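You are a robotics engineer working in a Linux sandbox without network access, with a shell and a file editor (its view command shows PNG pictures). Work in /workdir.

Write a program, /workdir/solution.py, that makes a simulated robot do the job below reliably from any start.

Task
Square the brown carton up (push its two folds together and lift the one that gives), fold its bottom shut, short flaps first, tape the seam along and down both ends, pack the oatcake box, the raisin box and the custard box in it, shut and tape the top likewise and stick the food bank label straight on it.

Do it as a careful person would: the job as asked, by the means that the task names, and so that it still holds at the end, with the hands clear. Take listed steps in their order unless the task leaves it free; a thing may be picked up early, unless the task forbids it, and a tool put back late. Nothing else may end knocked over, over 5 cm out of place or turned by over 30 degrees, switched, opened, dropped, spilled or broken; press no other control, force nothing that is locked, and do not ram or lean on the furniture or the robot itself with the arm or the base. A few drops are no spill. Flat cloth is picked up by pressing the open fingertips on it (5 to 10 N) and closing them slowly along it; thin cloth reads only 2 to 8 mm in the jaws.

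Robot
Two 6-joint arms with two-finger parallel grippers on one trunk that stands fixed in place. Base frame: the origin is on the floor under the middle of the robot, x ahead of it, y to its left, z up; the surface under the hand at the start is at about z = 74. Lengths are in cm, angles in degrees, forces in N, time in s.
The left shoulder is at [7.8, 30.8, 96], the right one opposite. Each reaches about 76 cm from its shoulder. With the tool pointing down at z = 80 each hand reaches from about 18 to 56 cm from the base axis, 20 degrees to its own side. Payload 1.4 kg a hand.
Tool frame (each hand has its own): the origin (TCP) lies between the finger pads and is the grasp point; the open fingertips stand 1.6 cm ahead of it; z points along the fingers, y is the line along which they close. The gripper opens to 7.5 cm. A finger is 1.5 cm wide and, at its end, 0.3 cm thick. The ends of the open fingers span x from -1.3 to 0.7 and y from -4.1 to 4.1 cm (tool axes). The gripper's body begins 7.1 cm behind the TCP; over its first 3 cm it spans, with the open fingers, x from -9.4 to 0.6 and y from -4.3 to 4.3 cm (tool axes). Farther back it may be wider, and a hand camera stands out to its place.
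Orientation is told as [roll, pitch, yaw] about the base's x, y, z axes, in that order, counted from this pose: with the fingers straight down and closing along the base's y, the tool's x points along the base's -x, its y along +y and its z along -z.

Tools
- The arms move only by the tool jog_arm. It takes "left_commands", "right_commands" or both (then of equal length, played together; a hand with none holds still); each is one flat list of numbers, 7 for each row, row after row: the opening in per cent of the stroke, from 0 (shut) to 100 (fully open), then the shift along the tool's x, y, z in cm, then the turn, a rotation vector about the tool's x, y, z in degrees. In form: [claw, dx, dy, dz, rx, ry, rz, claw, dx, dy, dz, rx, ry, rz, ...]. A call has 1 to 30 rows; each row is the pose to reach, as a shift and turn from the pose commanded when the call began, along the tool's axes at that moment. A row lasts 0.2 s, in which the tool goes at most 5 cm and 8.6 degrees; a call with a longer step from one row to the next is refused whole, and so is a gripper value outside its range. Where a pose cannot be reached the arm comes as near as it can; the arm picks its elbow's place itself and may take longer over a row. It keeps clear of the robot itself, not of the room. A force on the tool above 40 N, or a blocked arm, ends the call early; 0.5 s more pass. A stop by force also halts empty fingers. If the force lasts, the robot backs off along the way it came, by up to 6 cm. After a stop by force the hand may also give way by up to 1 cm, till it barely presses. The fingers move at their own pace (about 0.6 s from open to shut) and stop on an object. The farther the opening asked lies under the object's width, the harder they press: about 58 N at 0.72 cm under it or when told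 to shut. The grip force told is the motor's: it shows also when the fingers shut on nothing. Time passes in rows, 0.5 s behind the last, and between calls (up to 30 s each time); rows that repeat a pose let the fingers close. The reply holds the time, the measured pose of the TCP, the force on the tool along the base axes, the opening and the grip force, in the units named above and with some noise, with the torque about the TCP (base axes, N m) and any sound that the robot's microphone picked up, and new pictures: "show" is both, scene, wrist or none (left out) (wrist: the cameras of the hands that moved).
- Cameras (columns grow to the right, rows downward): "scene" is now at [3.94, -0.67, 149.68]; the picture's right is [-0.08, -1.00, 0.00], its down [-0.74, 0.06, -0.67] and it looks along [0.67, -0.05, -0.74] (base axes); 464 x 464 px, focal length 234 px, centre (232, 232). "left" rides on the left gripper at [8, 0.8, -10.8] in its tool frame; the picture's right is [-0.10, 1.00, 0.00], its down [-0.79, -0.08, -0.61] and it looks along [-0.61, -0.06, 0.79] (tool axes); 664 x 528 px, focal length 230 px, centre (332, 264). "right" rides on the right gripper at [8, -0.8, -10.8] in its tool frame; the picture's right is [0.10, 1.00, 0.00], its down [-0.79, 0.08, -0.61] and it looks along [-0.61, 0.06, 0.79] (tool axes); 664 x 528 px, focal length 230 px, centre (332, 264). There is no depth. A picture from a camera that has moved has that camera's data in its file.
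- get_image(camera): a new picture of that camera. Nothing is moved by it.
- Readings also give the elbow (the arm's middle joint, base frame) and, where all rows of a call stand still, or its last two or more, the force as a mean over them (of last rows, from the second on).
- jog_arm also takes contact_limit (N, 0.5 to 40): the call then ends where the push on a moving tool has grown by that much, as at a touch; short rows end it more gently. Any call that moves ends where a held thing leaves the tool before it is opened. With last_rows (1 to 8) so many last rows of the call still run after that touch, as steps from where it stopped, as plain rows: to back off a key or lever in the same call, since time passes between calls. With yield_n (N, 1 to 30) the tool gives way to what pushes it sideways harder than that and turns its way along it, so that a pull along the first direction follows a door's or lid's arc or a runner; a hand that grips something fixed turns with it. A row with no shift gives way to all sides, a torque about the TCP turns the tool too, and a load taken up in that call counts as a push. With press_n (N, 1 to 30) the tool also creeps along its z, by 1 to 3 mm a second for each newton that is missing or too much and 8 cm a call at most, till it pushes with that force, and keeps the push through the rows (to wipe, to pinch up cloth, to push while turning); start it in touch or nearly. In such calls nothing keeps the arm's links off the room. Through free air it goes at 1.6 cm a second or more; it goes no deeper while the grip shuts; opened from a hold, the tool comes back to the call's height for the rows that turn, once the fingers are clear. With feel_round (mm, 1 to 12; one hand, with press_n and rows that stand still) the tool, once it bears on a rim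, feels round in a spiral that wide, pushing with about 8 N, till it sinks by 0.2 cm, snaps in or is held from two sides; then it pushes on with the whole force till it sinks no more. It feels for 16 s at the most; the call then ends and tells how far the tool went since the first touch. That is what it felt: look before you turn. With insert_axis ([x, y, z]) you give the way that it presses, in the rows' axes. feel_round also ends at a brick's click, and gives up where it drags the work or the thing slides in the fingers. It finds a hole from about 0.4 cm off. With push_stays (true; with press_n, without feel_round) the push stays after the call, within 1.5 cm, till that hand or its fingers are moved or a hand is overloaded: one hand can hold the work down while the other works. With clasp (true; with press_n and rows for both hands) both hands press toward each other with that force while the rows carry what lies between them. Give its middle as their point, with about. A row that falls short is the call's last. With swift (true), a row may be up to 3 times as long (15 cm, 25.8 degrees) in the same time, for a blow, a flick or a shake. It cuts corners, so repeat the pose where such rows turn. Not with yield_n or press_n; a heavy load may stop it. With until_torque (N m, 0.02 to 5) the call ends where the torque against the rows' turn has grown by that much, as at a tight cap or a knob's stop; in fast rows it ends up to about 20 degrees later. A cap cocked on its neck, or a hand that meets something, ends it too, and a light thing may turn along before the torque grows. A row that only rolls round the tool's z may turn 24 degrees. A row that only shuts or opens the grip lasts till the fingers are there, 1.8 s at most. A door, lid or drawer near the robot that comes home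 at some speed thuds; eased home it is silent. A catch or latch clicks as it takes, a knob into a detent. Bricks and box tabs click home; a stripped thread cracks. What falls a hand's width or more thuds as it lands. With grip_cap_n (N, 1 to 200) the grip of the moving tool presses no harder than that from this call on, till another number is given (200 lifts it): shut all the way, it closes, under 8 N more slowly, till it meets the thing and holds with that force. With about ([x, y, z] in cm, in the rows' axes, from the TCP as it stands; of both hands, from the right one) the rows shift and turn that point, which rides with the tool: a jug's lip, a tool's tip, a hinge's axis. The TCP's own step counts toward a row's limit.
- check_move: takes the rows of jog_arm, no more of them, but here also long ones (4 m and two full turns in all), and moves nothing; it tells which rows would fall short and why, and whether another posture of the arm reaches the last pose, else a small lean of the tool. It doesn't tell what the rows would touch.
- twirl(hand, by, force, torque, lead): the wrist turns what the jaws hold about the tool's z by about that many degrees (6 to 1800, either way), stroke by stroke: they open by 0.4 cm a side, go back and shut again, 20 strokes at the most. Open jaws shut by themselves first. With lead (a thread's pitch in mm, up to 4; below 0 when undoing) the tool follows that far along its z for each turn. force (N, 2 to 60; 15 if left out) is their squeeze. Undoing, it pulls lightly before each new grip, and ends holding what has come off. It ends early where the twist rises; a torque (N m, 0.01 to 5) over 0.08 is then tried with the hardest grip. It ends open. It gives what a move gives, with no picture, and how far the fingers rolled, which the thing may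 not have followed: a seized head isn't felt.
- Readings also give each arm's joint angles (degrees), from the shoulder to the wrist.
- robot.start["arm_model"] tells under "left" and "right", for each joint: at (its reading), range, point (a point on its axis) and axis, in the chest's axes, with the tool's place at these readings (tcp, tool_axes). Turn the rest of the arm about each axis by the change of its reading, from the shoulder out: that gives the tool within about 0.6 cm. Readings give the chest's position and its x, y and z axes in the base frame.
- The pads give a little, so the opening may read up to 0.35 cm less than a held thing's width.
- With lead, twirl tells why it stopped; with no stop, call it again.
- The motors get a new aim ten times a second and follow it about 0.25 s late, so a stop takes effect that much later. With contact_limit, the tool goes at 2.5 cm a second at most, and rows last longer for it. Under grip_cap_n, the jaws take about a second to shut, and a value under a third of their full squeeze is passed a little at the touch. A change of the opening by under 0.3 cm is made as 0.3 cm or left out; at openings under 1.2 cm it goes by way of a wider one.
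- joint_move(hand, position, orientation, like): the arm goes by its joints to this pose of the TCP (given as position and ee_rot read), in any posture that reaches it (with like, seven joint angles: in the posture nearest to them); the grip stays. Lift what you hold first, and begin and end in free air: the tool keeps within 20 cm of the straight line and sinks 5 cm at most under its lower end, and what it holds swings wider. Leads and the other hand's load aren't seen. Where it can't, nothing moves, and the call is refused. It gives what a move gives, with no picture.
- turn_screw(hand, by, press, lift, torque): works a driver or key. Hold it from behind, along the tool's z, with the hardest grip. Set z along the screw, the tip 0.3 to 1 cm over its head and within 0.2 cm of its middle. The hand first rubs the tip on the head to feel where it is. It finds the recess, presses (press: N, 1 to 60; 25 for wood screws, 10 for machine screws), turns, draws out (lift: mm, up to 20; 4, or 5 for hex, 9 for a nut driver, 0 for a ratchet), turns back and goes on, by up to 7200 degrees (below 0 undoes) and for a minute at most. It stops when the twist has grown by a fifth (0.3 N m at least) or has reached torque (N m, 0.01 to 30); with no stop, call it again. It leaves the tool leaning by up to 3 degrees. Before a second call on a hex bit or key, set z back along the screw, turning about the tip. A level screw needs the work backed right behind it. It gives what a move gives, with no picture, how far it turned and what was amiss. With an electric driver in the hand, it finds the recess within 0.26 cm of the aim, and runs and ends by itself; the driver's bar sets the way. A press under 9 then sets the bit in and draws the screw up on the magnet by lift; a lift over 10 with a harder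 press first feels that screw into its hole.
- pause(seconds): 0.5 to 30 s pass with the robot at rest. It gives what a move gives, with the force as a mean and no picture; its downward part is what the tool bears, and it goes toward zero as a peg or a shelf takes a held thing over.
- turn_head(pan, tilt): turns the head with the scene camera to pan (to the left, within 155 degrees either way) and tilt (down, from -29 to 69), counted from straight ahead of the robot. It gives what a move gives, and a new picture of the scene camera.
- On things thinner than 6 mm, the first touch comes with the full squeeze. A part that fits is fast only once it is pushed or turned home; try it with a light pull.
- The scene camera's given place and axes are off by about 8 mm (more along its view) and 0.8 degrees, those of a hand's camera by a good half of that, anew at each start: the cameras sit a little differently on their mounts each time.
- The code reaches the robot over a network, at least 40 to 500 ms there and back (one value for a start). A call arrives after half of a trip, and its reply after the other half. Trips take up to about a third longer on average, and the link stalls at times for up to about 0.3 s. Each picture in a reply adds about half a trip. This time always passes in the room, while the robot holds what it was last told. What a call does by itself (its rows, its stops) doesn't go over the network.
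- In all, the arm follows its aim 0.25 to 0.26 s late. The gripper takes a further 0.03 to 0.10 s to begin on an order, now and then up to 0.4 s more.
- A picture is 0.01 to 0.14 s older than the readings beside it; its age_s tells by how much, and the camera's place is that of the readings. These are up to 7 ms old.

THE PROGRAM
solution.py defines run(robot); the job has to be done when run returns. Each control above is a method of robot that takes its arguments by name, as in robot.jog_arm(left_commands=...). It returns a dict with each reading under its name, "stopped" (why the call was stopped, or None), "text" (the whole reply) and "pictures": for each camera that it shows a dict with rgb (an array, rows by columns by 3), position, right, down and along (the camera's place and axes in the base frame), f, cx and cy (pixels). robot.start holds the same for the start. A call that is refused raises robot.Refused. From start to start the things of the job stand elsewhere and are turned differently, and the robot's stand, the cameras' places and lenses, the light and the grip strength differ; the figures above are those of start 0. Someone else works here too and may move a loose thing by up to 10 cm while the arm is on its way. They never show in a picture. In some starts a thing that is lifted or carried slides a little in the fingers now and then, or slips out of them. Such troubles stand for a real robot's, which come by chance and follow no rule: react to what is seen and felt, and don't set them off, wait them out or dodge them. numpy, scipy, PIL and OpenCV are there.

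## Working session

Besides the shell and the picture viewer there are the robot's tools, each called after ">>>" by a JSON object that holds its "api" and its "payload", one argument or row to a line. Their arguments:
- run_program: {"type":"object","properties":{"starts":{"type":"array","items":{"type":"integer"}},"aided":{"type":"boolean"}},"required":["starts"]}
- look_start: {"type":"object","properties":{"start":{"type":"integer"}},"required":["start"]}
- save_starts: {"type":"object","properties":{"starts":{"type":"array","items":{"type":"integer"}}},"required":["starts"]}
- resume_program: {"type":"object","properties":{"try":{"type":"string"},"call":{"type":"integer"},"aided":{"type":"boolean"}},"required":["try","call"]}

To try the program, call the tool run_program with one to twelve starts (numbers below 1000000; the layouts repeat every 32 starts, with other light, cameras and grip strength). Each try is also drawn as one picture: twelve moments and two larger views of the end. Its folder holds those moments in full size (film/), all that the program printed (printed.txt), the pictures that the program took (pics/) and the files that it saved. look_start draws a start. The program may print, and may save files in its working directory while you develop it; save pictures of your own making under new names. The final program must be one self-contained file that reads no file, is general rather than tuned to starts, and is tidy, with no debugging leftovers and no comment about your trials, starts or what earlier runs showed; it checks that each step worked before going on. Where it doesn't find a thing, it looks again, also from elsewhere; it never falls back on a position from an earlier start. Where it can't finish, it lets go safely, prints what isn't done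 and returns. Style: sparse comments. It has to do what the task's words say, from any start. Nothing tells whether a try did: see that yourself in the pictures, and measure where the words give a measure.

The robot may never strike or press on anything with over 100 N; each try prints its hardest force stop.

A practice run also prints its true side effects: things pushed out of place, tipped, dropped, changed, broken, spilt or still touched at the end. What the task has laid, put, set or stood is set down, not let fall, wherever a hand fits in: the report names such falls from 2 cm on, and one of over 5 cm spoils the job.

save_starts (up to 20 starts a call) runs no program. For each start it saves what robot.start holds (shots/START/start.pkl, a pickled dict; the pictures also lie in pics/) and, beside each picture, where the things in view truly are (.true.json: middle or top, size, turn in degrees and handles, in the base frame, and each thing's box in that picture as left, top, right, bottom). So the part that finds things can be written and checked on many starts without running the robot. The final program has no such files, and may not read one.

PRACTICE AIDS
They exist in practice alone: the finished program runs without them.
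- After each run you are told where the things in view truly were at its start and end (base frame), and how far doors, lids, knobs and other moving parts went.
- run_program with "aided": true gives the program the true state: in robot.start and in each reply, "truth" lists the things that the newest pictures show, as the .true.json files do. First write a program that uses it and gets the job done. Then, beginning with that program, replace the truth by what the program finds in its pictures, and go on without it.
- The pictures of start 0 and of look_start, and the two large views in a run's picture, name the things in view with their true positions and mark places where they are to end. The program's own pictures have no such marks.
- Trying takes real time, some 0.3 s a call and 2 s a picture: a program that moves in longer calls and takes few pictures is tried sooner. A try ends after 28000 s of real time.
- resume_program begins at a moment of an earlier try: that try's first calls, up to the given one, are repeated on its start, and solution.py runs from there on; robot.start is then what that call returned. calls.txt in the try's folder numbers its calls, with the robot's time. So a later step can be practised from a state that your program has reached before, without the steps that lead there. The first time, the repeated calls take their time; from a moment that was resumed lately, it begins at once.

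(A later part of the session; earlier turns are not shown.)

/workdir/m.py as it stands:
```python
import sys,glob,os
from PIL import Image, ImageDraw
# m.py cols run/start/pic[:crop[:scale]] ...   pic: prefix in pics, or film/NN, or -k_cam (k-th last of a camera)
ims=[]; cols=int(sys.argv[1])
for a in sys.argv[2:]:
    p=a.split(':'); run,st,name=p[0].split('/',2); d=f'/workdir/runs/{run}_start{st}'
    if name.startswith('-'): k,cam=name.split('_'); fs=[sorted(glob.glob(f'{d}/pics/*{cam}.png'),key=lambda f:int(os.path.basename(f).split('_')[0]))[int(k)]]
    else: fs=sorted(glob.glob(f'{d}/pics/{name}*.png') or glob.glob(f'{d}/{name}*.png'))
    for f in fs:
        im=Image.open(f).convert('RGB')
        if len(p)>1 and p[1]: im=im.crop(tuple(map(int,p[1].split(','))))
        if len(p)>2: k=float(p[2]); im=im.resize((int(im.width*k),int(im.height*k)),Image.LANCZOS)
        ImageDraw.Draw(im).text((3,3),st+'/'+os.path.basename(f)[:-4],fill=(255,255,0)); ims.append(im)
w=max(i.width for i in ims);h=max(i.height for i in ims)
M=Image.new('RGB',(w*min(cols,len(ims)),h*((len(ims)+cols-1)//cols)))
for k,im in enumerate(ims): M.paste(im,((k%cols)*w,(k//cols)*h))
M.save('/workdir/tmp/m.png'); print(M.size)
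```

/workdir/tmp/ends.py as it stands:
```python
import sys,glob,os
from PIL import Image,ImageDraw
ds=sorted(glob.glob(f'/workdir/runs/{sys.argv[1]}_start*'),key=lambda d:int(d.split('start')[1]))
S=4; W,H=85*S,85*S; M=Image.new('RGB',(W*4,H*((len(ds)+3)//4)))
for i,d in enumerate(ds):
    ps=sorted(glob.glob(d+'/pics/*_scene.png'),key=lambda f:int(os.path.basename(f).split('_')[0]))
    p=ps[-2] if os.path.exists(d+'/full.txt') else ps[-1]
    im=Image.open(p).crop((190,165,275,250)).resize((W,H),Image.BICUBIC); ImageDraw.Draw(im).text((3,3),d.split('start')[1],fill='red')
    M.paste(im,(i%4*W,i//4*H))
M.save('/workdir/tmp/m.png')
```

>>> {"api": "run_program", "payload": {
  "starts": [1042,1046,1047,1048,1049,1051,1052,1053,1055,1029,1024,1026]
}}

```text
start 1042: the program ran to its end; ended at 1237 s after 727 calls; force stops 0; side effects: none; picture: runs/158_start1042/film.png
truly, at the start (base frame, cm): brown carton middle [38.9, -15.7, 74.2], turned -97.0 degrees; oatcake box middle [27.0, 14.4, 76.0], turned 83.0 degrees; brown carton inside top [34.5, -15.1, 81.8], turned -97.0 degrees; raisin box middle [38.3, 5.5, 75.8], turned -98.0 degrees; custard box middle [47.0, 7.4, 76.1], turned -91.0 degrees; food bank label middle [59.5, 6.6, 81.5], turned -56.0 degrees; brown carton left bottom flap middle [30.9, -11.2, 74.8], turned to 0.0 degrees (shut 90.0, open 0.0); brown carton front bottom flap middle [30.1, -14.6, 74.2], turned to 0.0 degrees (shut 90.0, open 0.0); brown carton left wall middle [39.3, -12.2, 74.8], turned to 2.0 degrees (shut 90.0, open 0.0); brown carton back bottom flap middle [28.3, -29.5, 75.1], turned to 0.0 degrees (shut 90.0, open 0.0); brown carton back wall middle [37.1, -30.6, 75.1], turned to 178.0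 degrees (shut 90.0, open 0.0); brown carton left top flap middle [47.7, -13.2, 74.8], turned to 0.0 degrees (shut 90.0, open 0.0); brown carton front top flap middle [47.7, -16.7, 74.2], turned to 0.0 degrees (shut 90.0, open 0.0); brown carton back top flap middle [46.0, -31.6, 75.1], turned to 0.0 degrees (shut 90.0, open 0.0)
truly, at the end (base frame, cm): brown carton middle [46.5, -1.3, 79.2], turned -89.0 degrees; food bank label middle [40.8, -1.7, 85.3], turned 5.0 degrees; red tape gun middle [40.4, -55.5, 76.9], turned 17.0 degrees
truly, parts that move: brown carton left bottom flap turns from 90 (shut) to 0 (open) degrees: 0 at the start, 0 to 159.6 on the way, 89.7 at the end; brown carton front bottom flap turns from 90 (shut) to 0 (open) degrees: 0 at the start, -1.5 to 90.5 on the way, 90 at the end; brown carton left wall turns from 90 (shut) to 0 (open) degrees: 2 at the start, 2 to 135 on the way, 87.7 at the end; brown carton back bottom flap turns from 90 (shut) to 0 (open) degrees: 0 at the start, -3.2 to 90.4 on the way, 90 at the end; brown carton back wall turns from 90 (shut) to 0 (open) degrees: 178 at the start, 45 to 178 on the way, 92.3 at the end; brown carton left top flap turns from 90 (shut) to 0 (open) degrees: 0 at the start, -1.5 to 96.9 on the way, 89.7 at the end; brown carton front top flap turns from 90 (shut) to 0 (open) degrees: 0 at the start, -0.8 to 90.3 on the way, 90 at the end; brown carton back top flap turns from 90 (shut) to 0 (open) degrees: 0 at the start, -2.1 to 90.3 on the way, 88.6 at the end
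The carton is packed, taped and labelled.

start 1046: the program ran to its end; ended at 1740 s after 899 calls; force stops 0; side effects: none; picture: runs/158_start1046/film.png
truly, at the start (base frame, cm): brown carton middle [47.8, -13.4, 74.2], turned -80.0 degrees; oatcake box middle [30.9, 8.1, 76.0], turned -90.0 degrees; brown carton inside top [43.4, -14.2, 81.8], turned -80.0 degrees; raisin box middle [39.5, 11.1, 75.8], turned -74.0 degrees; custard box middle [50.5, 16.2, 76.1], turned 100.0 degrees; food bank label middle [60.3, 7.9, 81.5], turned -98.0 degrees; brown carton front bottom flap middle [39.1, -14.9, 74.2], turned to 0.0 degrees (shut 90.0, open 0.0); brown carton left bottom flap middle [38.9, -11.4, 74.8], turned to 0.0 degrees (shut 90.0, open 0.0); brown carton back bottom flap middle [41.7, -29.7, 75.1], turned to 0.0 degrees (shut 90.0, open 0.0); brown carton left wall middle [47.2, -9.9, 74.8], turned to 2.0 degrees (shut 90.0, open 0.0); brown carton back wall middle [50.4, -28.2, 75.1], turned to 178.0 degrees (shut 90.0, open 0.0); brown carton left top flap middle [55.6, -8.5, 74.8], turned to 0.0 degrees (shut 90.0, open 0.0); brown carton front top flap middle [56.6, -11.9, 74.2], turned to 0.0 degrees (shut 90.0, open 0.0); brown carton back top flap middle [59.2, -26.6, 75.1], turned to 0.0 degrees (shut 90.0, open 0.0); red tape gun middle [48.8, -49.7, 76.9], turned 3.0 degrees; label feeder middle [62.9, 7.6, 77.7], turned -98.0 degrees
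truly, at the end (base frame, cm): brown carton middle [46.2, -1.0, 86.6], turned 93.0 degrees; oatcake box middle [32.2, 31.6, 76.0], turned -1.0 degrees; brown carton inside top [38.5, -1.5, 91.1], turned 93.0 degrees; raisin box middle [36.7, 43.6, 75.8], turned -91.0 degrees; custard box middle [27.3, 43.1, 76.1], turned 88.0 degrees; food bank label middle [61.7, 7.8, 81.5], turned -99.0 degrees; red tape gun middle [45.7, -54.8, 76.9], turned 38.0 degrees
truly, parts that move: brown carton front bottom flap turns from 90 (shut) to 0 (open) degrees: 0 at the start, -2.7 to 90.5 on the way, 89.8 at the end; brown carton left bottom flap turns from 90 (shut) to 0 (open) degrees: 0 at the start, -0.8 to 157.9 on the way, 93.5 at the end; brown carton back bottom flap turns from 90 (shut) to 0 (open) degrees: 0 at the start, -6.6 to 90.6 on the way, 90.5 at the end; brown carton left wall turns from 90 (shut) to 0 (open) degrees: 2 at the start, 2 to 135 on the way, 87.7 at the end; brown carton back wall turns from 90 (shut) to 0 (open) degrees: 178 at the start, 45 to 178 on the way, 92.3 at the end; brown carton left top flap turns from 90 (shut) to 0 (open) degrees: 0 at the start, 0 to 1.1 on the way, 0.8 at the end; brown carton front top flap turns from 90 (shut) to 0 (open) degrees: 0 at the start, -1.7 to 5 on the way, -0.7 at the end; brown carton back top flap turns from 90 (shut) to 0 (open) degrees: 0 at the start, -2 to 3.4 on the way, 1.6 at the end
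square_up: found no hold on the lower layer
square_up: found no hold on the lower layer
tape_end: the tape does not cover the seam and the end
tape_end: the tape does not cover the seam and the end
tape_end: the tape does not cover the seam and the end
tape_end: the tape does not cover the seam and the end
tape_end: the tape does not cover the seam and the end
tape_end: the tape does not cover the seam and the end
tape_end: the tape does not cover the seam and the end
tape_end: the tape does not cover the seam and the end
tape_end: an arm was stopped on its way
tape_end: the tape does not cover the seam and the end
Stopped: the tape does not cover the seam and the end. Not done: tape the other end of the bottom, tip it over, stand it upright, pack the oatcake box, pack the raisin box, pack the custard box, fold the top short flaps, fold the top long flaps, tape one end of the top, tape the other end of the top, stick the label on, press the label down, put the tape gun back.

start 1047: the program ran to its end; ended at 1485 s after 726 calls; force stops 0; side effects: none; picture: runs/158_start1047/film.png
truly, at the start (base frame, cm): brown carton middle [42.5, -16.5, 74.2], turned -97.0 degrees; oatcake box middle [31.3, 14.0, 76.0], turned -79.0 degrees; brown carton inside top [38.1, -16.0, 81.8], turned -97.0 degrees; raisin box middle [41.6, 14.0, 75.8], turned 64.0 degrees; custard box middle [54.3, 5.9, 76.1], turned -113.0 degrees; food bank label middle [67.9, -2.7, 81.5], turned -98.0 degrees; brown carton front bottom flap middle [33.7, -15.5, 74.2], turned to 0.0 degrees (shut 90.0, open 0.0); brown carton left bottom flap middle [34.5, -12.1, 74.8], turned to 0.0 degrees (shut 90.0, open 0.0); brown carton back bottom flap middle [31.9,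 -30.4, 75.1], turned to 0.0 degrees (shut 90.0, open 0.0); brown carton left wall middle [42.9, -13.1, 74.8], turned to 2.0 degrees (shut 90.0, open 0.0); brown carton back wall middle [40.8, -31.4, 75.1], turned to 178.0 degrees (shut 90.0, open 0.0); brown carton front top flap middle [51.3, -17.6, 74.2], turned to 0.0 degrees (shut 90.0, open 0.0); brown carton left top flap middle [51.3, -14.0, 74.8], turned to 0.0 degrees (shut 90.0, open 0.0); brown carton back top flap middle [49.6, -32.5, 75.1], turned to 0.0 degrees (shut 90.0, open 0.0); red tape gun middle [53.6, -53.7, 76.9], turned 25.0 degrees; label feeder middle [70.5, -3.0, 77.7], turned -98.0 degrees
truly, at the end (base frame, cm): brown carton middle [49.2, 0.1, 79.2], turned -87.0 degrees; food bank label middle [44.1, 1.4, 84.5], turned -178.0 degrees
truly, parts that move: brown carton front bottom flap turns from 90 (shut) to 0 (open) degrees: 0 at the start, -2.7 to 90.5 on the way, 90 at the end; brown carton left bottom flap turns from 90 (shut) to 0 (open) degrees: 0 at the start, 0 to 160.8 on the way, 89.7 at the end; brown carton back bottom flap turns from 90 (shut) to 0 (open) degrees: 0 at the start, -9.8 to 90.6 on the way, 90 at the end; brown carton left wall turns from 90 (shut) to 0 (open) degrees: 2 at the start, 2 to 135 on the way, 87.4 at the end; brown carton back wall turns from 90 (shut) to 0 (open) degrees: 178 at the start, 45 to 178 on the way, 92.6 at the end; brown carton front top flap turns from 90 (shut) to 0 (open) degrees: 0 at the start, -2.5 to 90.3 on the way, 90.3 at the end; brown carton left top flap turns from 90 (shut) to 0 (open) degrees: 0 at the start, -1.5 to 96.7 on the way, 89.9 at the end; brown carton back top flap turns from 90 (shut) to 0 (open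) degrees: 0 at the start, -6.7 to 90.4 on the way, 90 at the end
The carton is packed, taped and labelled.

start 1048: the program ran to its end; ended at 1289 s after 729 calls; force stops 0; side effects: none; picture: runs/158_start1048/film.png
truly, at the start (base frame, cm): brown carton middle [45.4, -11.3, 74.2], turned -92.0 degrees; oatcake box middle [39.7, 21.1, 76.0], turned 104.0 degrees; brown carton inside top [40.9, -11.2, 81.8], turned -92.0 degrees; raisin box middle [51.6, 23.9, 75.8], turned -35.0 degrees; custard box middle [49.5, 10.4, 76.1], turned 95.0 degrees; food bank label middle [64.8, 5.9, 81.5], turned -73.0 degrees; brown carton front bottom flap middle [36.5, -11.0, 74.2], turned to 0.0 degrees (shut 90.0, open 0.0); brown carton back bottom flap middle [35.9, -26.0, 75.1], turned to 0.0 degrees (shut 90.0, open 0.0); brown carton left bottom flap middle [37.0, -7.5, 74.8], turned to 0.0 degrees (shut 90.0, open 0.0); brown carton left wall middle [45.5, -7.8, 74.8], turned to 2.0 degrees (shut 90.0, open 0.0); brown carton back wall middle [44.8, -26.3, 75.1], turned to 178.0 degrees (shut 90.0, open 0.0); brown carton left top flap middle [54.0, -8.2, 74.8], turned to 0.0 degrees (shut 90.0, open 0.0); brown carton front top flap middle [54.3, -11.7, 74.2], turned to 0.0 degrees (shut 90.0, open 0.0); brown carton back top flap middle [53.7, -26.7, 75.1], turned to 0.0 degrees (shut 90.0, open 0.0); label feeder middle [67.3, 6.7, 77.7], turned -73.0 degrees
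truly, at the end (base frame, cm): brown carton middle [46.9, -0.2, 79.2], turned -88.0 degrees; food bank label middle [42.5, -0.7, 84.6], turned 4.0 degrees; red tape gun middle [50.3, -50.5, 76.9], turned 31.0 degrees
truly, parts that move: brown carton front bottom flap turns from 90 (shut) to 0 (open) degrees: 0 at the start, -2.9 to 90.5 on the way, 90 at the end; brown carton back bottom flap turns from 90 (shut) to 0 (open) degrees: 0 at the start, -9.6 to 90.6 on the way, 90 at the end; brown carton left bottom flap turns from 90 (shut) to 0 (open) degrees: 0 at the start, 0 to 159.7 on the way, 89.7 at the end; brown carton left wall turns from 90 (shut) to 0 (open) degrees: 2 at the start, 2 to 135 on the way, 87.7 at the end; brown carton back wall turns from 90 (shut) to 0 (open) degrees: 178 at the start, 45 to 178 on the way, 92.3 at the end; brown carton left top flap turns from 90 (shut) to 0 (open) degrees: 0 at the start, 0 to 97 on the way, 89.8 at the end; brown carton front top flap turns from 90 (shut) to 0 (open) degrees: 0 at the start, -0.7 to 90.3 on the way, 90.1 at the end; brown carton back top flap turns from 90 (shut) to 0 (open) degrees: 0 at the start, -6.7 to 90.4 on the way, 90 at the end
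The carton is packed, taped and labelled.

start 1049: the program ran to its end; ended at 1637 s after 874 calls; force stops 0; side effects: none; picture: runs/158_start1049/film.png
truly, at the start (base frame, cm): brown carton middle [34.1, -6.2, 74.2], turned -88.0 degrees; oatcake box middle [24.9, 30.9, 76.0], turned -91.0 degrees; brown carton inside top [29.7, -6.4, 81.8], turned -88.0 degrees; raisin box middle [32.0, 16.7, 75.8], turned 126.0 degrees; custard box middle [48.7, 24.4, 76.1], turned -117.0 degrees; food bank label middle [57.3, 0.2, 81.5], turned -92.0 degrees; brown carton back wall middle [34.6, -21.2, 75.1], turned to 178.0 degrees (shut 90.0, open 0.0); brown carton front bottom flap middle [25.3, -6.5, 74.2], turned to 0.0 degrees (shut 90.0, open 0.0); brown carton left wall middle [34.0, -2.7, 74.8], turned to 2.0 degrees (shut 90.0, open 0.0); brown carton back bottom flap middle [25.7, -21.5, 75.1], turned to 0.0 degrees (shut 90.0, open 0.0); brown carton left bottom flap middle [25.5, -3.0, 74.8], turned to 0.0 degrees (shut 90.0, open 0.0); brown carton front top flap middle [43.0, -6.0, 74.2], turned to 0.0 degrees (shut 90.0, open 0.0); brown carton back top flap middle [43.5, -20.9, 75.1], turned to 0.0 degrees (shut 90.0, open 0.0); brown carton left top flap middle [42.5, -2.5, 74.8], turned to 0.0 degrees (shut 90.0, open 0.0); red tape gun middle [41.3, -41.1, 76.9], turned 25.0 degrees; label feeder middle [59.9, 0.1, 77.7], turned -92.0 degrees
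truly, at the end (base frame, cm): brown carton middle [47.2, -0.8, 79.2], turned -91.0 degrees; food bank label middle [41.9, -1.5, 84.5], turned 175.0 degrees; red tape gun middle [41.9, -41.4, 76.9], turned 24.0 degrees
truly, parts that move: brown carton back wall turns from 90 (shut) to 0 (open) degrees: 178 at the start, 45 to 178 on the way, 92.6 at the end; brown carton front bottom flap turns from 90 (shut) to 0 (open) degrees: 0 at the start, -1.9 to 90.6 on the way, 90 at the end; brown carton left wall turns from 90 (shut) to 0 (open) degrees: 2 at the start, 2 to 135 on the way, 87.4 at the end; brown carton back bottom flap turns from 90 (shut) to 0 (open) degrees: 0 at the start, -7.3 to 90.5 on the way, 90 at the end; brown carton left bottom flap turns from 90 (shut) to 0 (open) degrees: 0 at the start, 0 to 163.7 on the way, 89.7 at the end; brown carton front top flap turns from 90 (shut) to 0 (open) degrees: 0 at the start, -1.1 to 90.4 on the way, 90 at the end; brown carton back top flap turns from 90 (shut) to 0 (open) degrees: 0 at the start, -4.1 to 90.3 on the way, 90 at the end; brown carton left top flap turns from 90 (shut) to 0 (open) degrees: 0 at the start, 0 to 96.7 on the way, 89.7 at the end
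tape_end: the tape does not cover the seam and the end
stick_label: the label is not in the hand
The carton is packed, taped and labelled.

start 1051: the program ran to its end; ended at 1205 s after 691 calls; force stops 0; side effects: none; picture: runs/158_start1051/film.png
truly, at the start (base frame, cm): brown carton middle [43.8, -3.9, 74.2], turned -91.0 degrees; oatcake box middle [36.5, 20.0, 76.0], turned -87.0 degrees; brown carton inside top [39.3, -3.9, 81.8], turned -91.0 degrees; raisin box middle [46.7, 25.9, 75.8], turned 72.0 degrees; custard box middle [58.1, 17.8, 76.1], turned 4.0 degrees; food bank label middle [69.0, 10.0, 81.5], turned -90.0 degrees; brown carton left bottom flap middle [35.3, -0.3, 74.8], turned to 0.0 degrees (shut 90.0, open 0.0); brown carton front bottom flap middle [34.9, -3.8, 74.2], turned to 0.0 degrees (shut 90.0, open 0.0); brown carton back bottom flap middle [34.7, -18.8, 75.1], turned to 0.0 degrees (shut 90.0, open 0.0); brown carton left wall middle [43.8, -0.4, 74.8], turned to 2.0 degrees (shut 90.0, open 0.0); brown carton back wall middle [43.6, -18.9, 75.1], turned to 178.0 degrees (shut 90.0, open 0.0); brown carton left top flap middle [52.3, -0.5, 74.8], turned to 0.0 degrees (shut 90.0, open 0.0); brown carton front top flap middle [52.6, -4.0, 74.2], turned to 0.0 degrees (shut 90.0, open 0.0); brown carton back top flap middle [52.5, -19.0, 75.1], turned to 0.0 degrees (shut 90.0, open 0.0)
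truly, at the end (base frame, cm): brown carton middle [45.9, -0.3, 79.2], turned -87.0 degrees; food bank label middle [40.8, -0.5, 84.5], turned -176.0 degrees
truly, parts that move: brown carton left bottom flap turns from 90 (shut) to 0 (open) degrees: 0 at the start, 0 to 161.4 on the way, 89.7 at the end; brown carton front bottom flap turns from 90 (shut) to 0 (open) degrees: 0 at the start, -2.3 to 90.5 on the way, 90 at the end; brown carton back bottom flap turns from 90 (shut) to 0 (open) degrees: 0 at the start, -7.9 to 90.4 on the way, 90 at the end; brown carton left wall turns from 90 (shut) to 0 (open) degrees: 2 at the start, 2 to 135 on the way, 87.5 at the end; brown carton back wall turns from 90 (shut) to 0 (open) degrees: 178 at the start, 45 to 178 on the way, 92.5 at the end; brown carton left top flap turns from 90 (shut) to 0 (open) degrees: 0 at the start, 0 to 96.8 on the way, 90 at the end; brown carton front top flap turns from 90 (shut) to 0 (open) degrees: 0 at the start, -1.1 to 90.3 on the way, 90.3 at the end; brown carton back top flap turns from 90 (shut) to 0 (open) degrees: 0 at the start, -5.8 to 90.3 on the way, 90.3 at the end
pack: the oatcake box has moved
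pack: an arm was stopped
The carton is packed, taped and labelled.

start 1052: the program ran to its end; ended at 1259 s after 670 calls; force stops 1, the hardest at 40 N; side effects: none; picture: runs/158_start1052/film.png
truly, at the start (base frame, cm): brown carton middle [37.7, -11.9, 74.2], turned -71.0 degrees; oatcake box middle [29.4, 19.5, 76.0], turned -75.0 degrees; brown carton inside top [33.5, -13.3, 81.8], turned -71.0 degrees; raisin box middle [40.0, 16.4, 75.8], turned 70.0 degrees; custard box middle [53.2, 11.6, 76.1], turned -89.0 degrees; food bank label middle [66.8, 7.8, 81.5], turned -102.0 degrees; brown carton left bottom flap middle [28.5, -11.3, 74.8], turned to 0.0 degrees (shut 90.0, open 0.0); brown carton front bottom flap middle [29.3, -14.7, 74.2], turned to 0.0 degrees (shut 90.0, open 0.0); brown carton left wall middle [36.6, -8.6, 74.8], turned to 2.0 degrees (shut 90.0, open 0.0); brown carton left top flap middle [44.6, -5.8, 74.8], turned to 0.0 degrees (shut 90.0, open 0.0); brown carton back bottom flap middle [34.1, -28.9, 75.1], turned to 0.0 degrees (shut 90.0, open 0.0); brown carton front top flap middle [46.1, -9.0, 74.2], turned to 0.0 degrees (shut 90.0, open 0.0); brown carton back wall middle [42.5, -26.1, 75.1], turned to 178.0 degrees (shut 90.0, open 0.0); brown carton back top flap middle [50.9, -23.2, 75.1], turned to 0.0 degrees (shut 90.0, open 0.0); label feeder middle [69.4, 7.3, 77.7], turned -102.0 degrees
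truly, at the end (base frame, cm): brown carton middle [46.7, -1.0, 79.2], turned -91.0 degrees; food bank label middle [41.2, -1.2, 84.7], turned 179.0 degrees; red tape gun middle [44.6, -54.2, 76.9], turned 23.0 degrees
truly, parts that move: brown carton left bottom flap turns from 90 (shut) to 0 (open) degrees: 0 at the start, -0.1 to 159.1 on the way, 89.6 at the end; brown carton front bottom flap turns from 90 (shut) to 0 (open) degrees: 0 at the start, -2.7 to 90.6 on the way, 89.8 at the end; brown carton left wall turns from 90 (shut) to 0 (open) degrees: 2 at the start, 2 to 135 on the way, 88.8 at the end; brown carton left top flap turns from 90 (shut) to 0 (open) degrees: 0 at the start, 0 to 97.1 on the way, 89.7 at the end; brown carton back bottom flap turns from 90 (shut) to 0 (open) degrees: 0 at the start, -1.7 to 90.5 on the way, 89.8 at the end; brown carton front top flap turns from 90 (shut) to 0 (open) degrees: 0 at the start, -1.8 to 90.3 on the way, 90 at the end; brown carton back wall turns from 90 (shut) to 0 (open) degrees: 178 at the start, 45 to 178 on the way, 91.2 at the end; brown carton back top flap turns from 90 (shut) to 0 (open) degrees: 0 at the start, -0.6 to 90.3 on the way, 88.6 at the end
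clear_table: the oatcake box has moved
smooth_label: an arm was stopped
The carton is packed, taped and labelled.

start 1053: the program ran to its end; ended at 421 s after 159 calls; force stops 0; side effects: none; picture: runs/158_start1053/film.png
truly, at the start (base frame, cm): oatcake box middle [30.9, 18.7, 76.0], turned 97.0 degrees; brown carton inside top [40.5, -1.6, 81.8], turned -99.0 degrees; raisin box middle [41.6, 17.9, 75.8], turned -70.0 degrees; custard box middle [52.7, 25.6, 76.1], turned 123.0 degrees; food bank label middle [66.4, 20.7, 81.5], turned -111.0 degrees; brown carton back bottom flap middle [33.7, -15.7, 75.1], turned to 0.0 degrees (shut 90.0, open 0.0); brown carton front bottom flap middle [36.2, -0.9, 74.2], turned to 0.0 degrees (shut 90.0, open 0.0); brown carton left bottom flap middle [37.1, 2.5, 74.8], turned to 0.0 degrees (shut 90.0, open 0.0); brown carton back wall middle [42.5, -17.2, 75.1], turned to 178.0 degrees (shut 90.0, open 0.0); brown carton left wall middle [45.5, 1.1, 74.8], turned to 2.0 degrees (shut 90.0, open 0.0); brown carton back top flap middle [51.2, -18.6, 75.1], turned to 0.0 degrees (shut 90.0, open 0.0); brown carton front top flap middle [53.7, -3.8, 74.2], turned to 0.0 degrees (shut 90.0, open 0.0); brown carton left top flap middle [53.9, -0.3, 74.8], turned to 0.0 degrees (shut 90.0, open 0.0); red tape gun middle [45.9, -41.5, 76.9], turned 28.0 degrees; label feeder middle [68.8, 19.7, 77.7], turned -111.0 degrees
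truly, at the end (base frame, cm): brown carton middle [43.8, 4.8, 74.2], turned -97.0 degrees; oatcake box middle [27.4, 41.8, 76.0], turned 88.0 degrees; raisin box middle [43.9, 55.3, 75.8], turned -2.0 degrees; custard box middle [30.7, 54.9, 76.1], turned 178.0 degrees; food bank label middle [66.4, 20.7, 81.5], turned -111.0 degrees; red tape gun middle [45.9, -41.5, 76.9], turned 28.0 degrees; brown carton left bottom flap middle [36.7, 15.4, 81.7], turned to 0.8 degrees (shut 90.0, open 0.0)
truly, parts that move: brown carton back bottom flap turns from 90 (shut) to 0 (open) degrees: 0 at the start, -0.4 to 12.1 on the way, 0.4 at the end; brown carton front bottom flap turns from 90 (shut) to 0 (open) degrees: 0 at the start, -2.6 to 3.7 on the way, -0 at the end; brown carton left bottom flap turns from 90 (shut) to 0 (open) degrees: 0 at the start, -0.1 to 7.7 on the way, 0.8 at the end; brown carton back wall turns from 90 (shut) to 0 (open) degrees: 178 at the start, 45 to 178 on the way, 102.2 at the end; brown carton left wall turns from 90 (shut) to 0 (open) degrees: 2 at the start, 2 to 135 on the way, 77.8 at the end; brown carton back top flap turns from 90 (shut) to 0 (open) degrees: 0 at the start, 0 to 0 on the way, 0 at the end; brown carton front top flap turns from 90 (shut) to 0 (open) degrees: 0 at the start, 0 to 1.3 on the way, 0.8 at the end; brown carton left top flap turns from 90 (shut) to 0 (open) degrees: 0 at the start, -0.2 to 0 on the way, -0.2 at the end
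square_up: the carton is not square
square_up: the carton has moved
square_up: the carton is not square
square_up: the carton is not square
square_up: no free way for the arms
square_up: no free way for the arms
Stopped: no free way for the arms. Not done: square the carton up, stand it on end, fold the bottom short flaps, fold the bottom long flaps, tape one end of the bottom, tape the other end of the bottom, tip it over, stand it upright, pack the oatcake box, pack the raisin box, pack the custard box, fold the top short flaps, fold the top long flaps, tape one end of the top, tape the other end of the top, stick the label on, press the label down, put the tape gun back.

start 1055: the program ran to its end; ended at 1823 s after 846 calls; force stops 0; side effects: none; picture: runs/158_start1055/film.png
truly, at the start (base frame, cm): brown carton middle [48.5, -24.5, 74.2], turned -79.0 degrees; oatcake box middle [45.3, -1.9, 76.0], turned -84.0 degrees; brown carton inside top [44.1, -25.3, 81.8], turned -79.0 degrees; raisin box middle [58.4, 13.8, 75.8], turned 69.0 degrees; custard box middle [56.3, -2.8, 76.1], turned 168.0 degrees; food bank label middle [70.1, -15.0, 81.5], turned -87.0 degrees; brown carton left bottom flap middle [39.5, -22.6, 74.8], turned to 0.0 degrees (shut 90.0, open 0.0); brown carton front bottom flap middle [39.8, -26.1, 74.2], turned to 0.0 degrees (shut 90.0, open 0.0); brown carton back bottom flap middle [42.6, -40.9, 75.1], turned to 0.0 degrees (shut 90.0, open 0.0); brown carton left wall middle [47.9, -21.0, 74.8], turned to 2.0 degrees (shut 90.0, open 0.0); brown carton back wall middle [51.3, -39.2, 75.1], turned to 178.0 degrees (shut 90.0, open 0.0); brown carton left top flap middle [56.2, -19.4, 74.8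], turned to 0.0 degrees (shut 90.0, open 0.0); brown carton front top flap middle [57.2, -22.8, 74.2], turned to 0.0 degrees (shut 90.0, open 0.0); brown carton back top flap middle [60.0, -37.5, 75.1], turned to 0.0 degrees (shut 90.0, open 0.0)
truly, at the end (base frame, cm): brown carton middle [49.7, -1.8, 79.2], turned -97.0 degrees; food bank label middle [45.3, -2.4, 84.5], turned -6.0 degrees
truly, parts that move: brown carton left bottom flap turns from 90 (shut) to 0 (open) degrees: 0 at the start, 0 to 162.7 on the way, 89.7 at the end; brown carton front bottom flap turns from 90 (shut) to 0 (open) degrees: 0 at the start, -3.2 to 90.5 on the way, 90 at the end; brown carton back bottom flap turns from 90 (shut) to 0 (open) degrees: 0 at the start, -11.1 to 90.6 on the way, 90 at the end; brown carton left wall turns from 90 (shut) to 0 (open) degrees: 2 at the start, 2 to 135 on the way, 87.4 at the end; brown carton back wall turns from 90 (shut) to 0 (open) degrees: 178 at the start, 45 to 178 on the way, 92.6 at the end; brown carton left top flap turns from 90 (shut) to 0 (open) degrees: 0 at the start, -0.1 to 96.7 on the way, 89.7 at the end; brown carton front top flap turns from 90 (shut) to 0 (open) degrees: 0 at the start, -2.5 to 90.3 on the way, 89.9 at the end; brown carton back top flap turns from 90 (shut) to 0 (open) degrees: 0 at the start, -7.1 to 90.3 on the way, 89.9 at the end
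clear_table: the raisin box has moved
The carton is packed, taped and labelled.

start 1029: the program ran to its end; ended at 1467 s after 785 calls; force stops 0; side effects: none; picture: runs/158_start1029/film.png
truly, at the start (base frame, cm): brown carton middle [47.4, -6.6, 74.2], turned -93.0 degrees; oatcake box middle [38.2, 20.4, 76.0], turned -72.0 degrees; brown carton inside top [42.9, -6.4, 81.8], turned -93.0 degrees; raisin box middle [48.5, 13.3, 75.8], turned -81.0 degrees; custard box middle [50.9, 29.0, 76.1], turned -108.0 degrees; food bank label middle [61.1, 10.3, 81.5], turned -124.0 degrees; brown carton front bottom flap middle [38.5, -6.2, 74.2], turned to 0.0 degrees (shut 90.0, open 0.0); brown carton left bottom flap middle [39.1, -2.7, 74.8], turned to 0.0 degrees (shut 90.0, open 0.0); brown carton back bottom flap middle [37.7, -21.1, 75.1], turned to 0.0 degrees (shut 90.0, open 0.0); brown carton left wall middle [47.6, -3.1, 74.8], turned to 2.0 degrees (shut 90.0, open 0.0); brown carton back wall middle [46.6, -21.6, 75.1], turned to 178.0 degrees (shut 90.0, open 0.0); brown carton left top flap middle [56.1, -3.6, 74.8], turned to 0.0 degrees (shut 90.0, open 0.0); brown carton front top flap middle [56.3, -7.1, 74.2], turned to 0.0 degrees (shut 90.0, open 0.0); brown carton back top flap middle [55.5, -22.1, 75.1], turned to 0.0 degrees (shut 90.0, open 0.0)
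truly, at the end (base frame, cm): food bank label middle [41.0, -0.6, 84.8], turned -180.0 degrees
truly, parts that move: brown carton front bottom flap turns from 90 (shut) to 0 (open) degrees: 0 at the start, -2 to 90.5 on the way, 89.9 at the end; brown carton left bottom flap turns from 90 (shut) to 0 (open) degrees: 0 at the start, 0 to 158.8 on the way, 89.7 at the end; brown carton back bottom flap turns from 90 (shut) to 0 (open) degrees: 0 at the start, -0.9 to 90.5 on the way, 89.9 at the end; brown carton left wall turns from 90 (shut) to 0 (open) degrees: 2 at the start, 2 to 135 on the way, 87.4 at the end; brown carton back wall turns from 90 (shut) to 0 (open) degrees: 178 at the start, 45 to 178 on the way, 92.6 at the end; brown carton left top flap turns from 90 (shut) to 0 (open) degrees: 0 at the start, 0 to 97.1 on the way, 89.8 at the end; brown carton front top flap turns from 90 (shut) to 0 (open) degrees: 0 at the start, -1.5 to 90.3 on the way, 90.1 at the end; brown carton back top flap turns from 90 (shut) to 0 (open) degrees: 0 at the start, -0.7 to 90.3 on the way, 88.6 at the end
tape_end: an arm was stopped on its way
The carton is packed, taped and labelled.

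start 1024: the program ran to its end; ended at 1278 s after 717 calls; force stops 0; side effects: none; picture: runs/158_start1024/film.png
truly, at the start (base frame, cm): brown carton middle [47.8, -18.0, 74.2], turned -92.0 degrees; oatcake box middle [40.4, 10.5, 76.0], turned 91.0 degrees; brown carton inside top [43.3, -17.8, 81.8], turned -92.0 degrees; raisin box middle [54.3, 11.2, 75.8], turned 98.0 degrees; custard box middle [52.3, -1.1, 76.1], turned 171.0 degrees; food bank label middle [76.2, -3.0, 81.5], turned -64.0 degrees; brown carton left bottom flap middle [39.4, -14.1, 74.8], turned to 0.0 degrees (shut 90.0, open 0.0); brown carton front bottom flap middle [38.9, -17.6, 74.2], turned to 0.0 degrees (shut 90.0, open 0.0); brown carton back bottom flap middle [38.3, -32.6, 75.1], turned to 0.0 degrees (shut 90.0, open 0.0); brown carton left wall middle [47.9, -14.4, 74.8], turned to 2.0 degrees (shut 90.0, open 0.0); brown carton back wall middle [47.2, -32.9, 75.1], turned to 178.0 degrees (shut 90.0, open 0.0); brown carton left top flap middle [56.4, -14.8, 74.8], turned to 0.0 degrees (shut 90.0, open 0.0); brown carton front top flap middle [56.7, -18.3, 74.2], turned to 0.0 degrees (shut 90.0, open 0.0); brown carton back top flap middle [56.1, -33.3, 75.1], turned to 0.0 degrees (shut 90.0, open 0.0)
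truly, at the end (base frame, cm): brown carton middle [48.8, -0.3, 79.2], turned -84.0 degrees; food bank label middle [43.3, -1.3, 84.5], turned 5.0 degrees
truly, parts that move: brown carton left bottom flap turns from 90 (shut) to 0 (open) degrees: 0 at the start, 0 to 161.3 on the way, 89.7 at the end; brown carton front bottom flap turns from 90 (shut) to 0 (open) degrees: 0 at the start, -2.1 to 90.7 on the way, 90 at the end; brown carton back bottom flap turns from 90 (shut) to 0 (open) degrees: 0 at the start, -7 to 90.6 on the way, 90 at the end; brown carton left wall turns from 90 (shut) to 0 (open) degrees: 2 at the start, 2 to 135 on the way, 89.4 at the end; brown carton back wall turns from 90 (shut) to 0 (open) degrees: 178 at the start, 45 to 178 on the way, 90.6 at the end; brown carton left top flap turns from 90 (shut) to 0 (open) degrees: 0 at the start, 0 to 96.8 on the way, 89.8 at the end; brown carton front top flap turns from 90 (shut) to 0 (open) degrees: 0 at the start, -0.9 to 90.3 on the way, 90.1 at the end; brown carton back top flap turns from 90 (shut) to 0 (open) degrees: 0 at the start, -3.9 to 90.3 on the way, 90.1 at the end
clear_table: the custard box has moved
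The carton is packed, taped and labelled.

start 1026: the program ran to its end; ended at 1684 s after 944 calls; force stops 0; side effects: none; picture: runs/158_start1026/film.png
truly, at the start (base frame, cm): brown carton middle [37.0, -12.5, 74.2], turned -90.0 degrees; oatcake box middle [26.3, 6.2, 76.0], turned -99.0 degrees; brown carton inside top [32.5, -12.5, 81.8], turned -90.0 degrees; raisin box middle [37.3, 6.3, 75.8], turned 72.0 degrees; custard box middle [48.2, 11.4, 76.1], turned -106.0 degrees; food bank label middle [59.0, 0.0, 81.5], turned -90.0 degrees; brown carton front bottom flap middle [28.1, -12.5, 74.2], turned to 0.0 degrees (shut 90.0, open 0.0); brown carton left bottom flap middle [28.5, -9.0, 74.8], turned to 0.0 degrees (shut 90.0, open 0.0); brown carton left wall middle [37.0, -9.0, 74.8], turned to 2.0 degrees (shut 90.0, open 0.0); brown carton back bottom flap middle [28.1, -27.5, 75.1], turned to 0.0 degrees (shut 90.0, open 0.0); brown carton back wall middle [37.0, -27.5, 75.1], turned to 178.0 degrees (shut 90.0, open 0.0); brown carton left top flap middle [45.5, -9.0, 74.8], turned to 0.0 degrees (shut 90.0, open 0.0); brown carton front top flap middle [45.9, -12.5, 74.2], turned to 0.0 degrees (shut 90.0, open 0.0); brown carton back top flap middle [45.9, -27.5, 75.1], turned to 0.0 degrees (shut 90.0, open 0.0); label feeder middle [61.6, 0.0, 77.7], turned -90.0 degrees; red tape gun middle [43.4, -49.6, 76.9], turned 10.0 degrees
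truly, at the end (base frame, cm): brown carton middle [46.8, -1.2, 79.2], turned -91.0 degrees; food bank label middle [41.7, -1.2, 84.6], turned 176.0 degrees; red tape gun middle [43.0, -50.1, 76.9], turned 10.0 degrees
truly, parts that move: brown carton front bottom flap turns from 90 (shut) to 0 (open) degrees: 0 at the start, -2.7 to 90.5 on the way, 90 at the end; brown carton left bottom flap turns from 90 (shut) to 0 (open) degrees: 0 at the start, 0 to 162.9 on the way, 89.7 at the end; brown carton left wall turns from 90 (shut) to 0 (open) degrees: 2 at the start, 2 to 135 on the way, 87.4 at the end; brown carton back bottom flap turns from 90 (shut) to 0 (open) degrees: 0 at the start, -5 to 90.4 on the way, 90 at the end; brown carton back wall turns from 90 (shut) to 0 (open) degrees: 178 at the start, 45 to 178 on the way, 92.6 at the end; brown carton left top flap turns from 90 (shut) to 0 (open) degrees: 0 at the start, -0.9 to 96.8 on the way, 89.7 at the end; brown carton front top flap turns from 90 (shut) to 0 (open) degrees: 0 at the start, -1.3 to 90.4 on the way, 89.9 at the end; brown carton back top flap turns from 90 (shut) to 0 (open) degrees: 0 at the start, -2.9 to 90.3 on the way, 89 at the end
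clear_table: the raisin box has moved
clear_table: an arm was stopped
clear_table: an arm was stopped
tape_end: the tape does not cover the seam and the end
tape_end: the tape does not cover the seam and the end
tape_end: an arm was stopped on its way
The carton is packed, taped and labelled.
```

```bash
cd /workdir && python3 tmp/ends.py 158 && ls runs/158_start1046 && ls runs/158_start1046/pics | grep png | tr '\n' ' ' | cut -c1-2500
```

```text
calls.txt
film
film.png
pics
printed.txt
solution.py
000_left.png 000_right.png 000_scene.png 002_scene.png 003_scene.png 004_scene.png 005_scene.png 006_scene.png 007_scene.png 008_scene.png 011_left.png 028_scene.png 032_left.png 045_scene.png 049_left.png 066_scene.png 067_scene.png 087_scene.png 088_scene.png 090_scene.png 096_scene.png 098_scene.png 124_scene.png 126_scene.png 132_scene.png 134_scene.png 158_scene.png 160_scene.png 165_scene.png 167_scene.png 177_scene.png 180_scene.png 185_scene.png 190_scene.png 191_scene.png 193_scene.png 203_scene.png 204_scene.png 206_scene.png 226_scene.png 227_scene.png 228_scene.png 229_scene.png 230_scene.png 231_scene.png 232_scene.png 233_scene.png 234_scene.png 236_scene.png 264_scene.png 265_scene.png 267_scene.png 292_scene.png 293_scene.png 295_right.png 302_scene.png 303_scene.png 305_scene.png 312_scene.png 314_scene.png 319_right.png 329_left.png 362_right.png 365_scene.png 366_scene.png 367_scene.png 369_scene.png 374_right.png 386_left.png 420_right.png 422_scene.png 423_scene.png 424_scene.png 425_scene.png 426_scene.png 427_scene.png 428_scene.png 429_scene.png 430_scene.png 432_scene.png 438_right.png 450_left.png 484_right.png 486_scene.png 487_scene.png 488_scene.png 490_scene.png 495_right.png 508_left.png 541_right.png 544_scene.png 545_scene.png 546_scene.png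 548_scene.png 553_right.png 566_left.png 598_right.png 600_scene.png 601_scene.png 602_scene.png 604_scene.png 613_scene.png 615_scene.png 624_scene.png 626_scene.png 634_scene.png 636_scene.png 640_right.png 650_left.png 683_right.png 685_scene.png 686_scene.png 687_scene.png 689_scene.png 694_right.png 708_left.png 741_right.png 743_scene.png 744_scene.png 745_scene.png 747_scene.png 751_right.png 763_left.png 797_right.png 799_scene.png 800_scene.png 801_scene.png 803_scene.png 808_right.png 822_left.png 855_right.png 857_scene.png 858_scene.png 859_scene.png 861_scene.png 868_right.png 878_scene.png 893_scene.png 894_scene.png 896_scene.png 901_right.png 912_left.png 945_right.png 947_scene.png 
```

View /workdir/tmp/m.png

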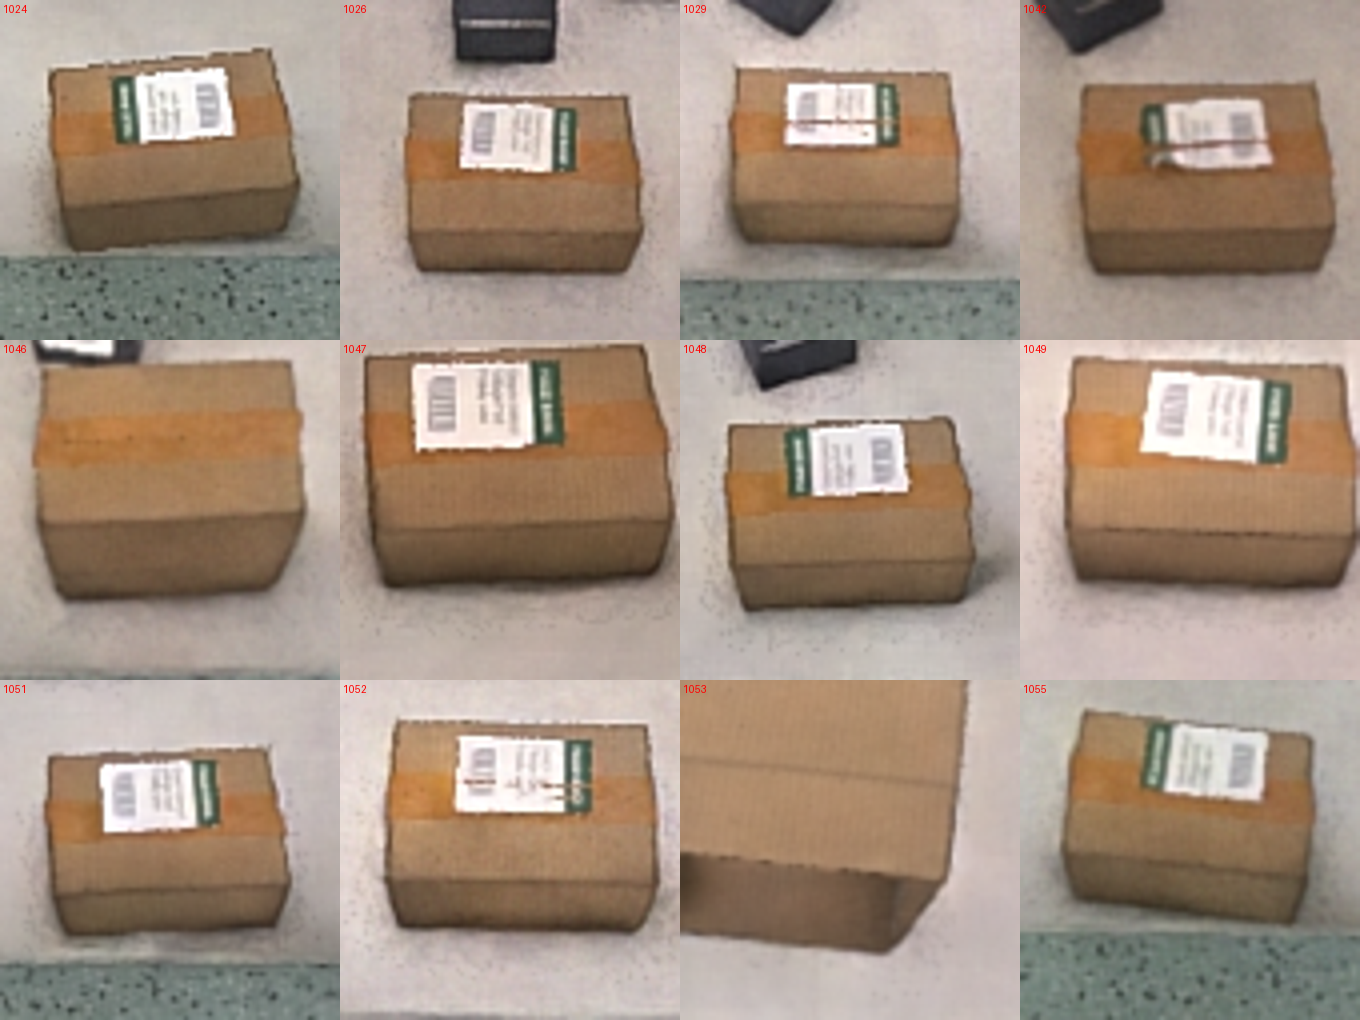

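```bash
cd /workdir && python3 m.py 3 158/1046/362_right 158/1046/420_right 158/1046/484_right 158/1046/541_right 158/1046/683_right 158/1046/945_right; cat tmp/jb.py | head -40
```

```text
(1992, 1056)
exec(open('/workdir/tmp/base.py').read())
os.chdir('/workdir/tmp')
exec(open('/workdir/src/dev.py').read()); exec(open('/workdir/src/job.py').read()); print=_print
def load(run,tag):
    d=glob.glob(f'/workdir/runs/{run}')[0]
    b=object.__new__(Job); t,s,last=pickle.load(open(f'{d}/ck_{tag}.pkl','rb')); vars(b).update(vars(build(s))); b.last=last
    b.left,b.right=b.arm['left'],b.arm['right']; return b
def shots(run):
    d=f'/workdir/runs/{run}'; calls=[l.split() for l in open(d+'/calls.txt') if l[0].isdigit()]
    s=[c for c in calls if c[3] in('get_image','turn_head')]
    pics=sorted((f for f in map(os.path.basename,glob.glob(d+'/pics/*.png')) if not f.startswith('000')),key=lambda f:int(f.split('_')[0]))
    return [(float(c[1]),p[:-4]) for c,p in zip(s[::-1][:len(pics)][::-1],pics)]
def at(run,tag,t=None):
    b=load(run,tag); t=t or b.last['t']+0.4
    b.k=min((s for s in shots(run) if 'scene' in s[1]),key=lambda s:abs(s[0]-t))[1]
    view=View(pic(run,b.k),b.mount['scene'])
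    arms = np.vstack([b.shape(h, ik(h, arm.p, arm.R)[0]) for h, arm in b.arm.items()])
    b.sight=Sight(view,table_shade(view)[0],arms); return b
```

View /workdir/tmp/m.png

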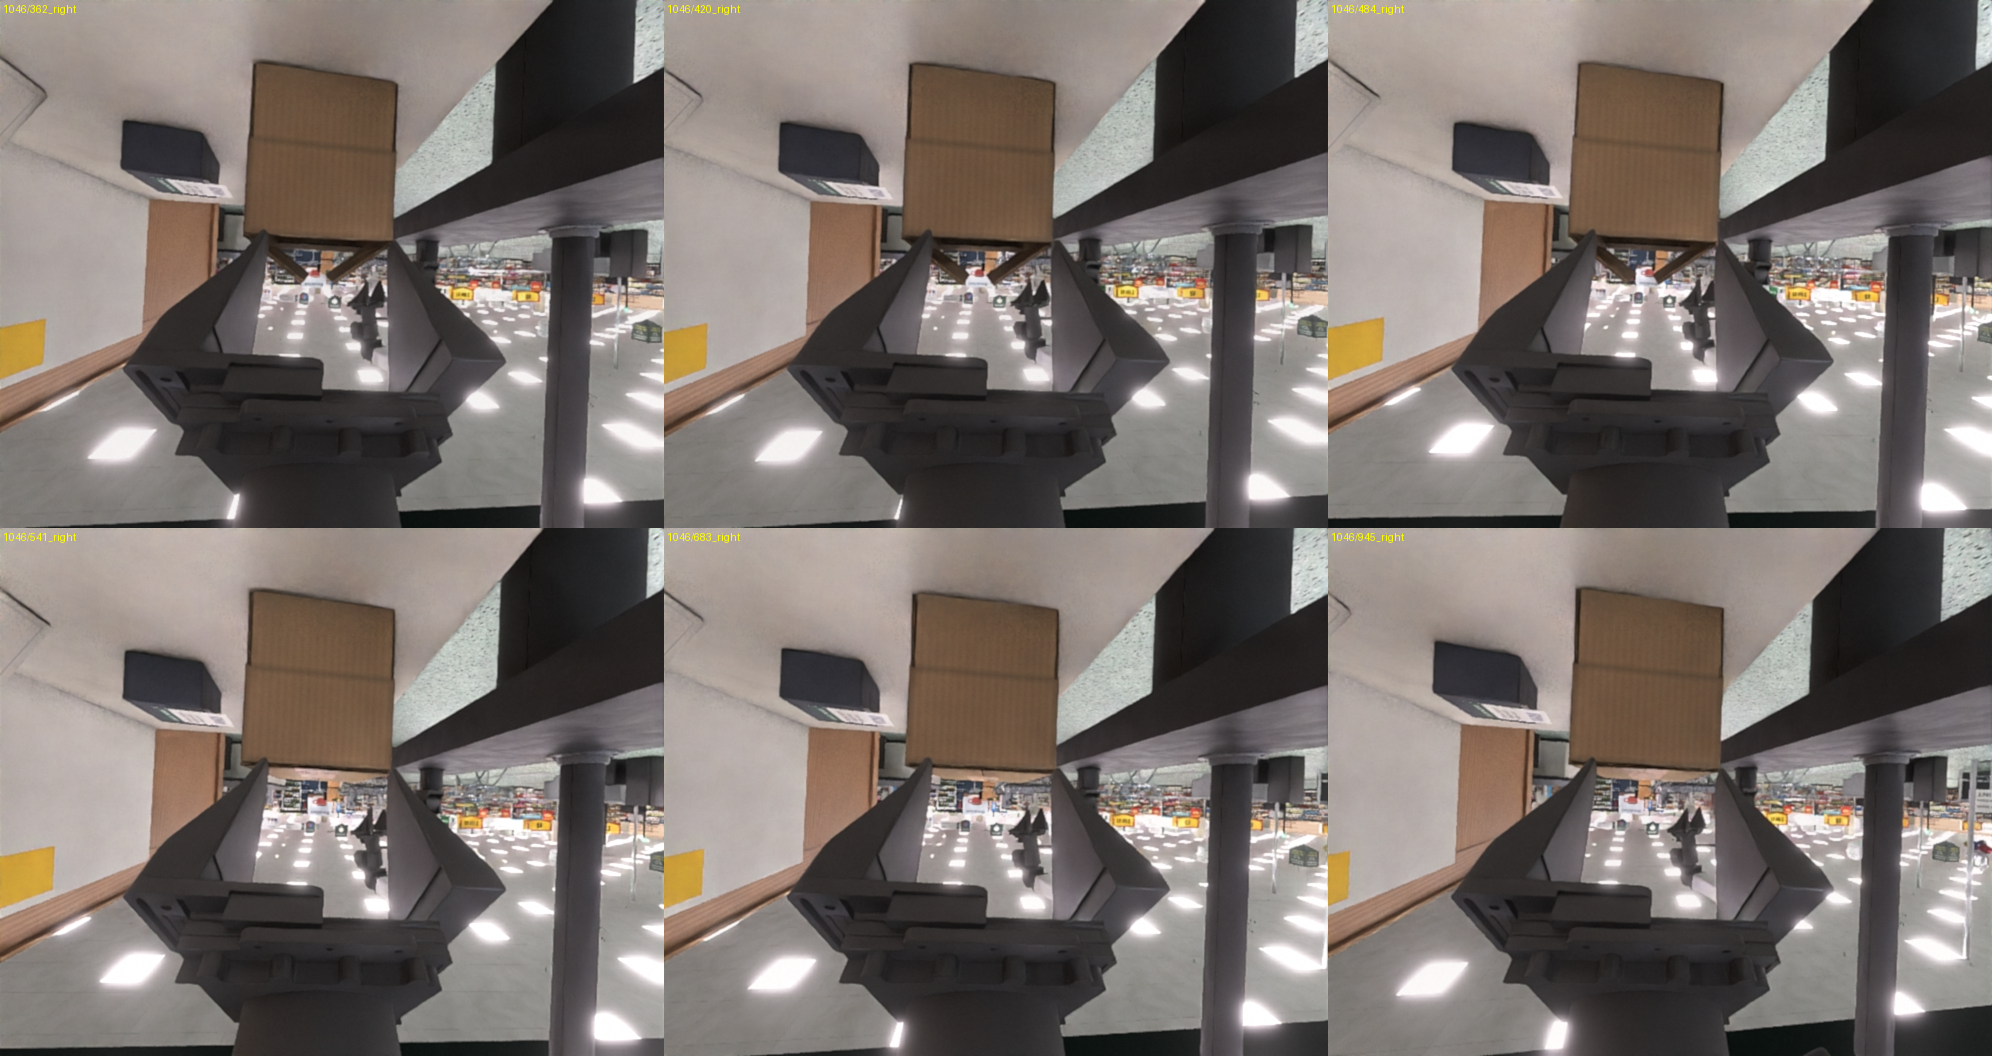

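```bash
cd /workdir && python3 mk.py until=tape2 tries=3 loud=taped,pin
```

```text
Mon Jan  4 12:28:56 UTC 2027
undefined: set()
```

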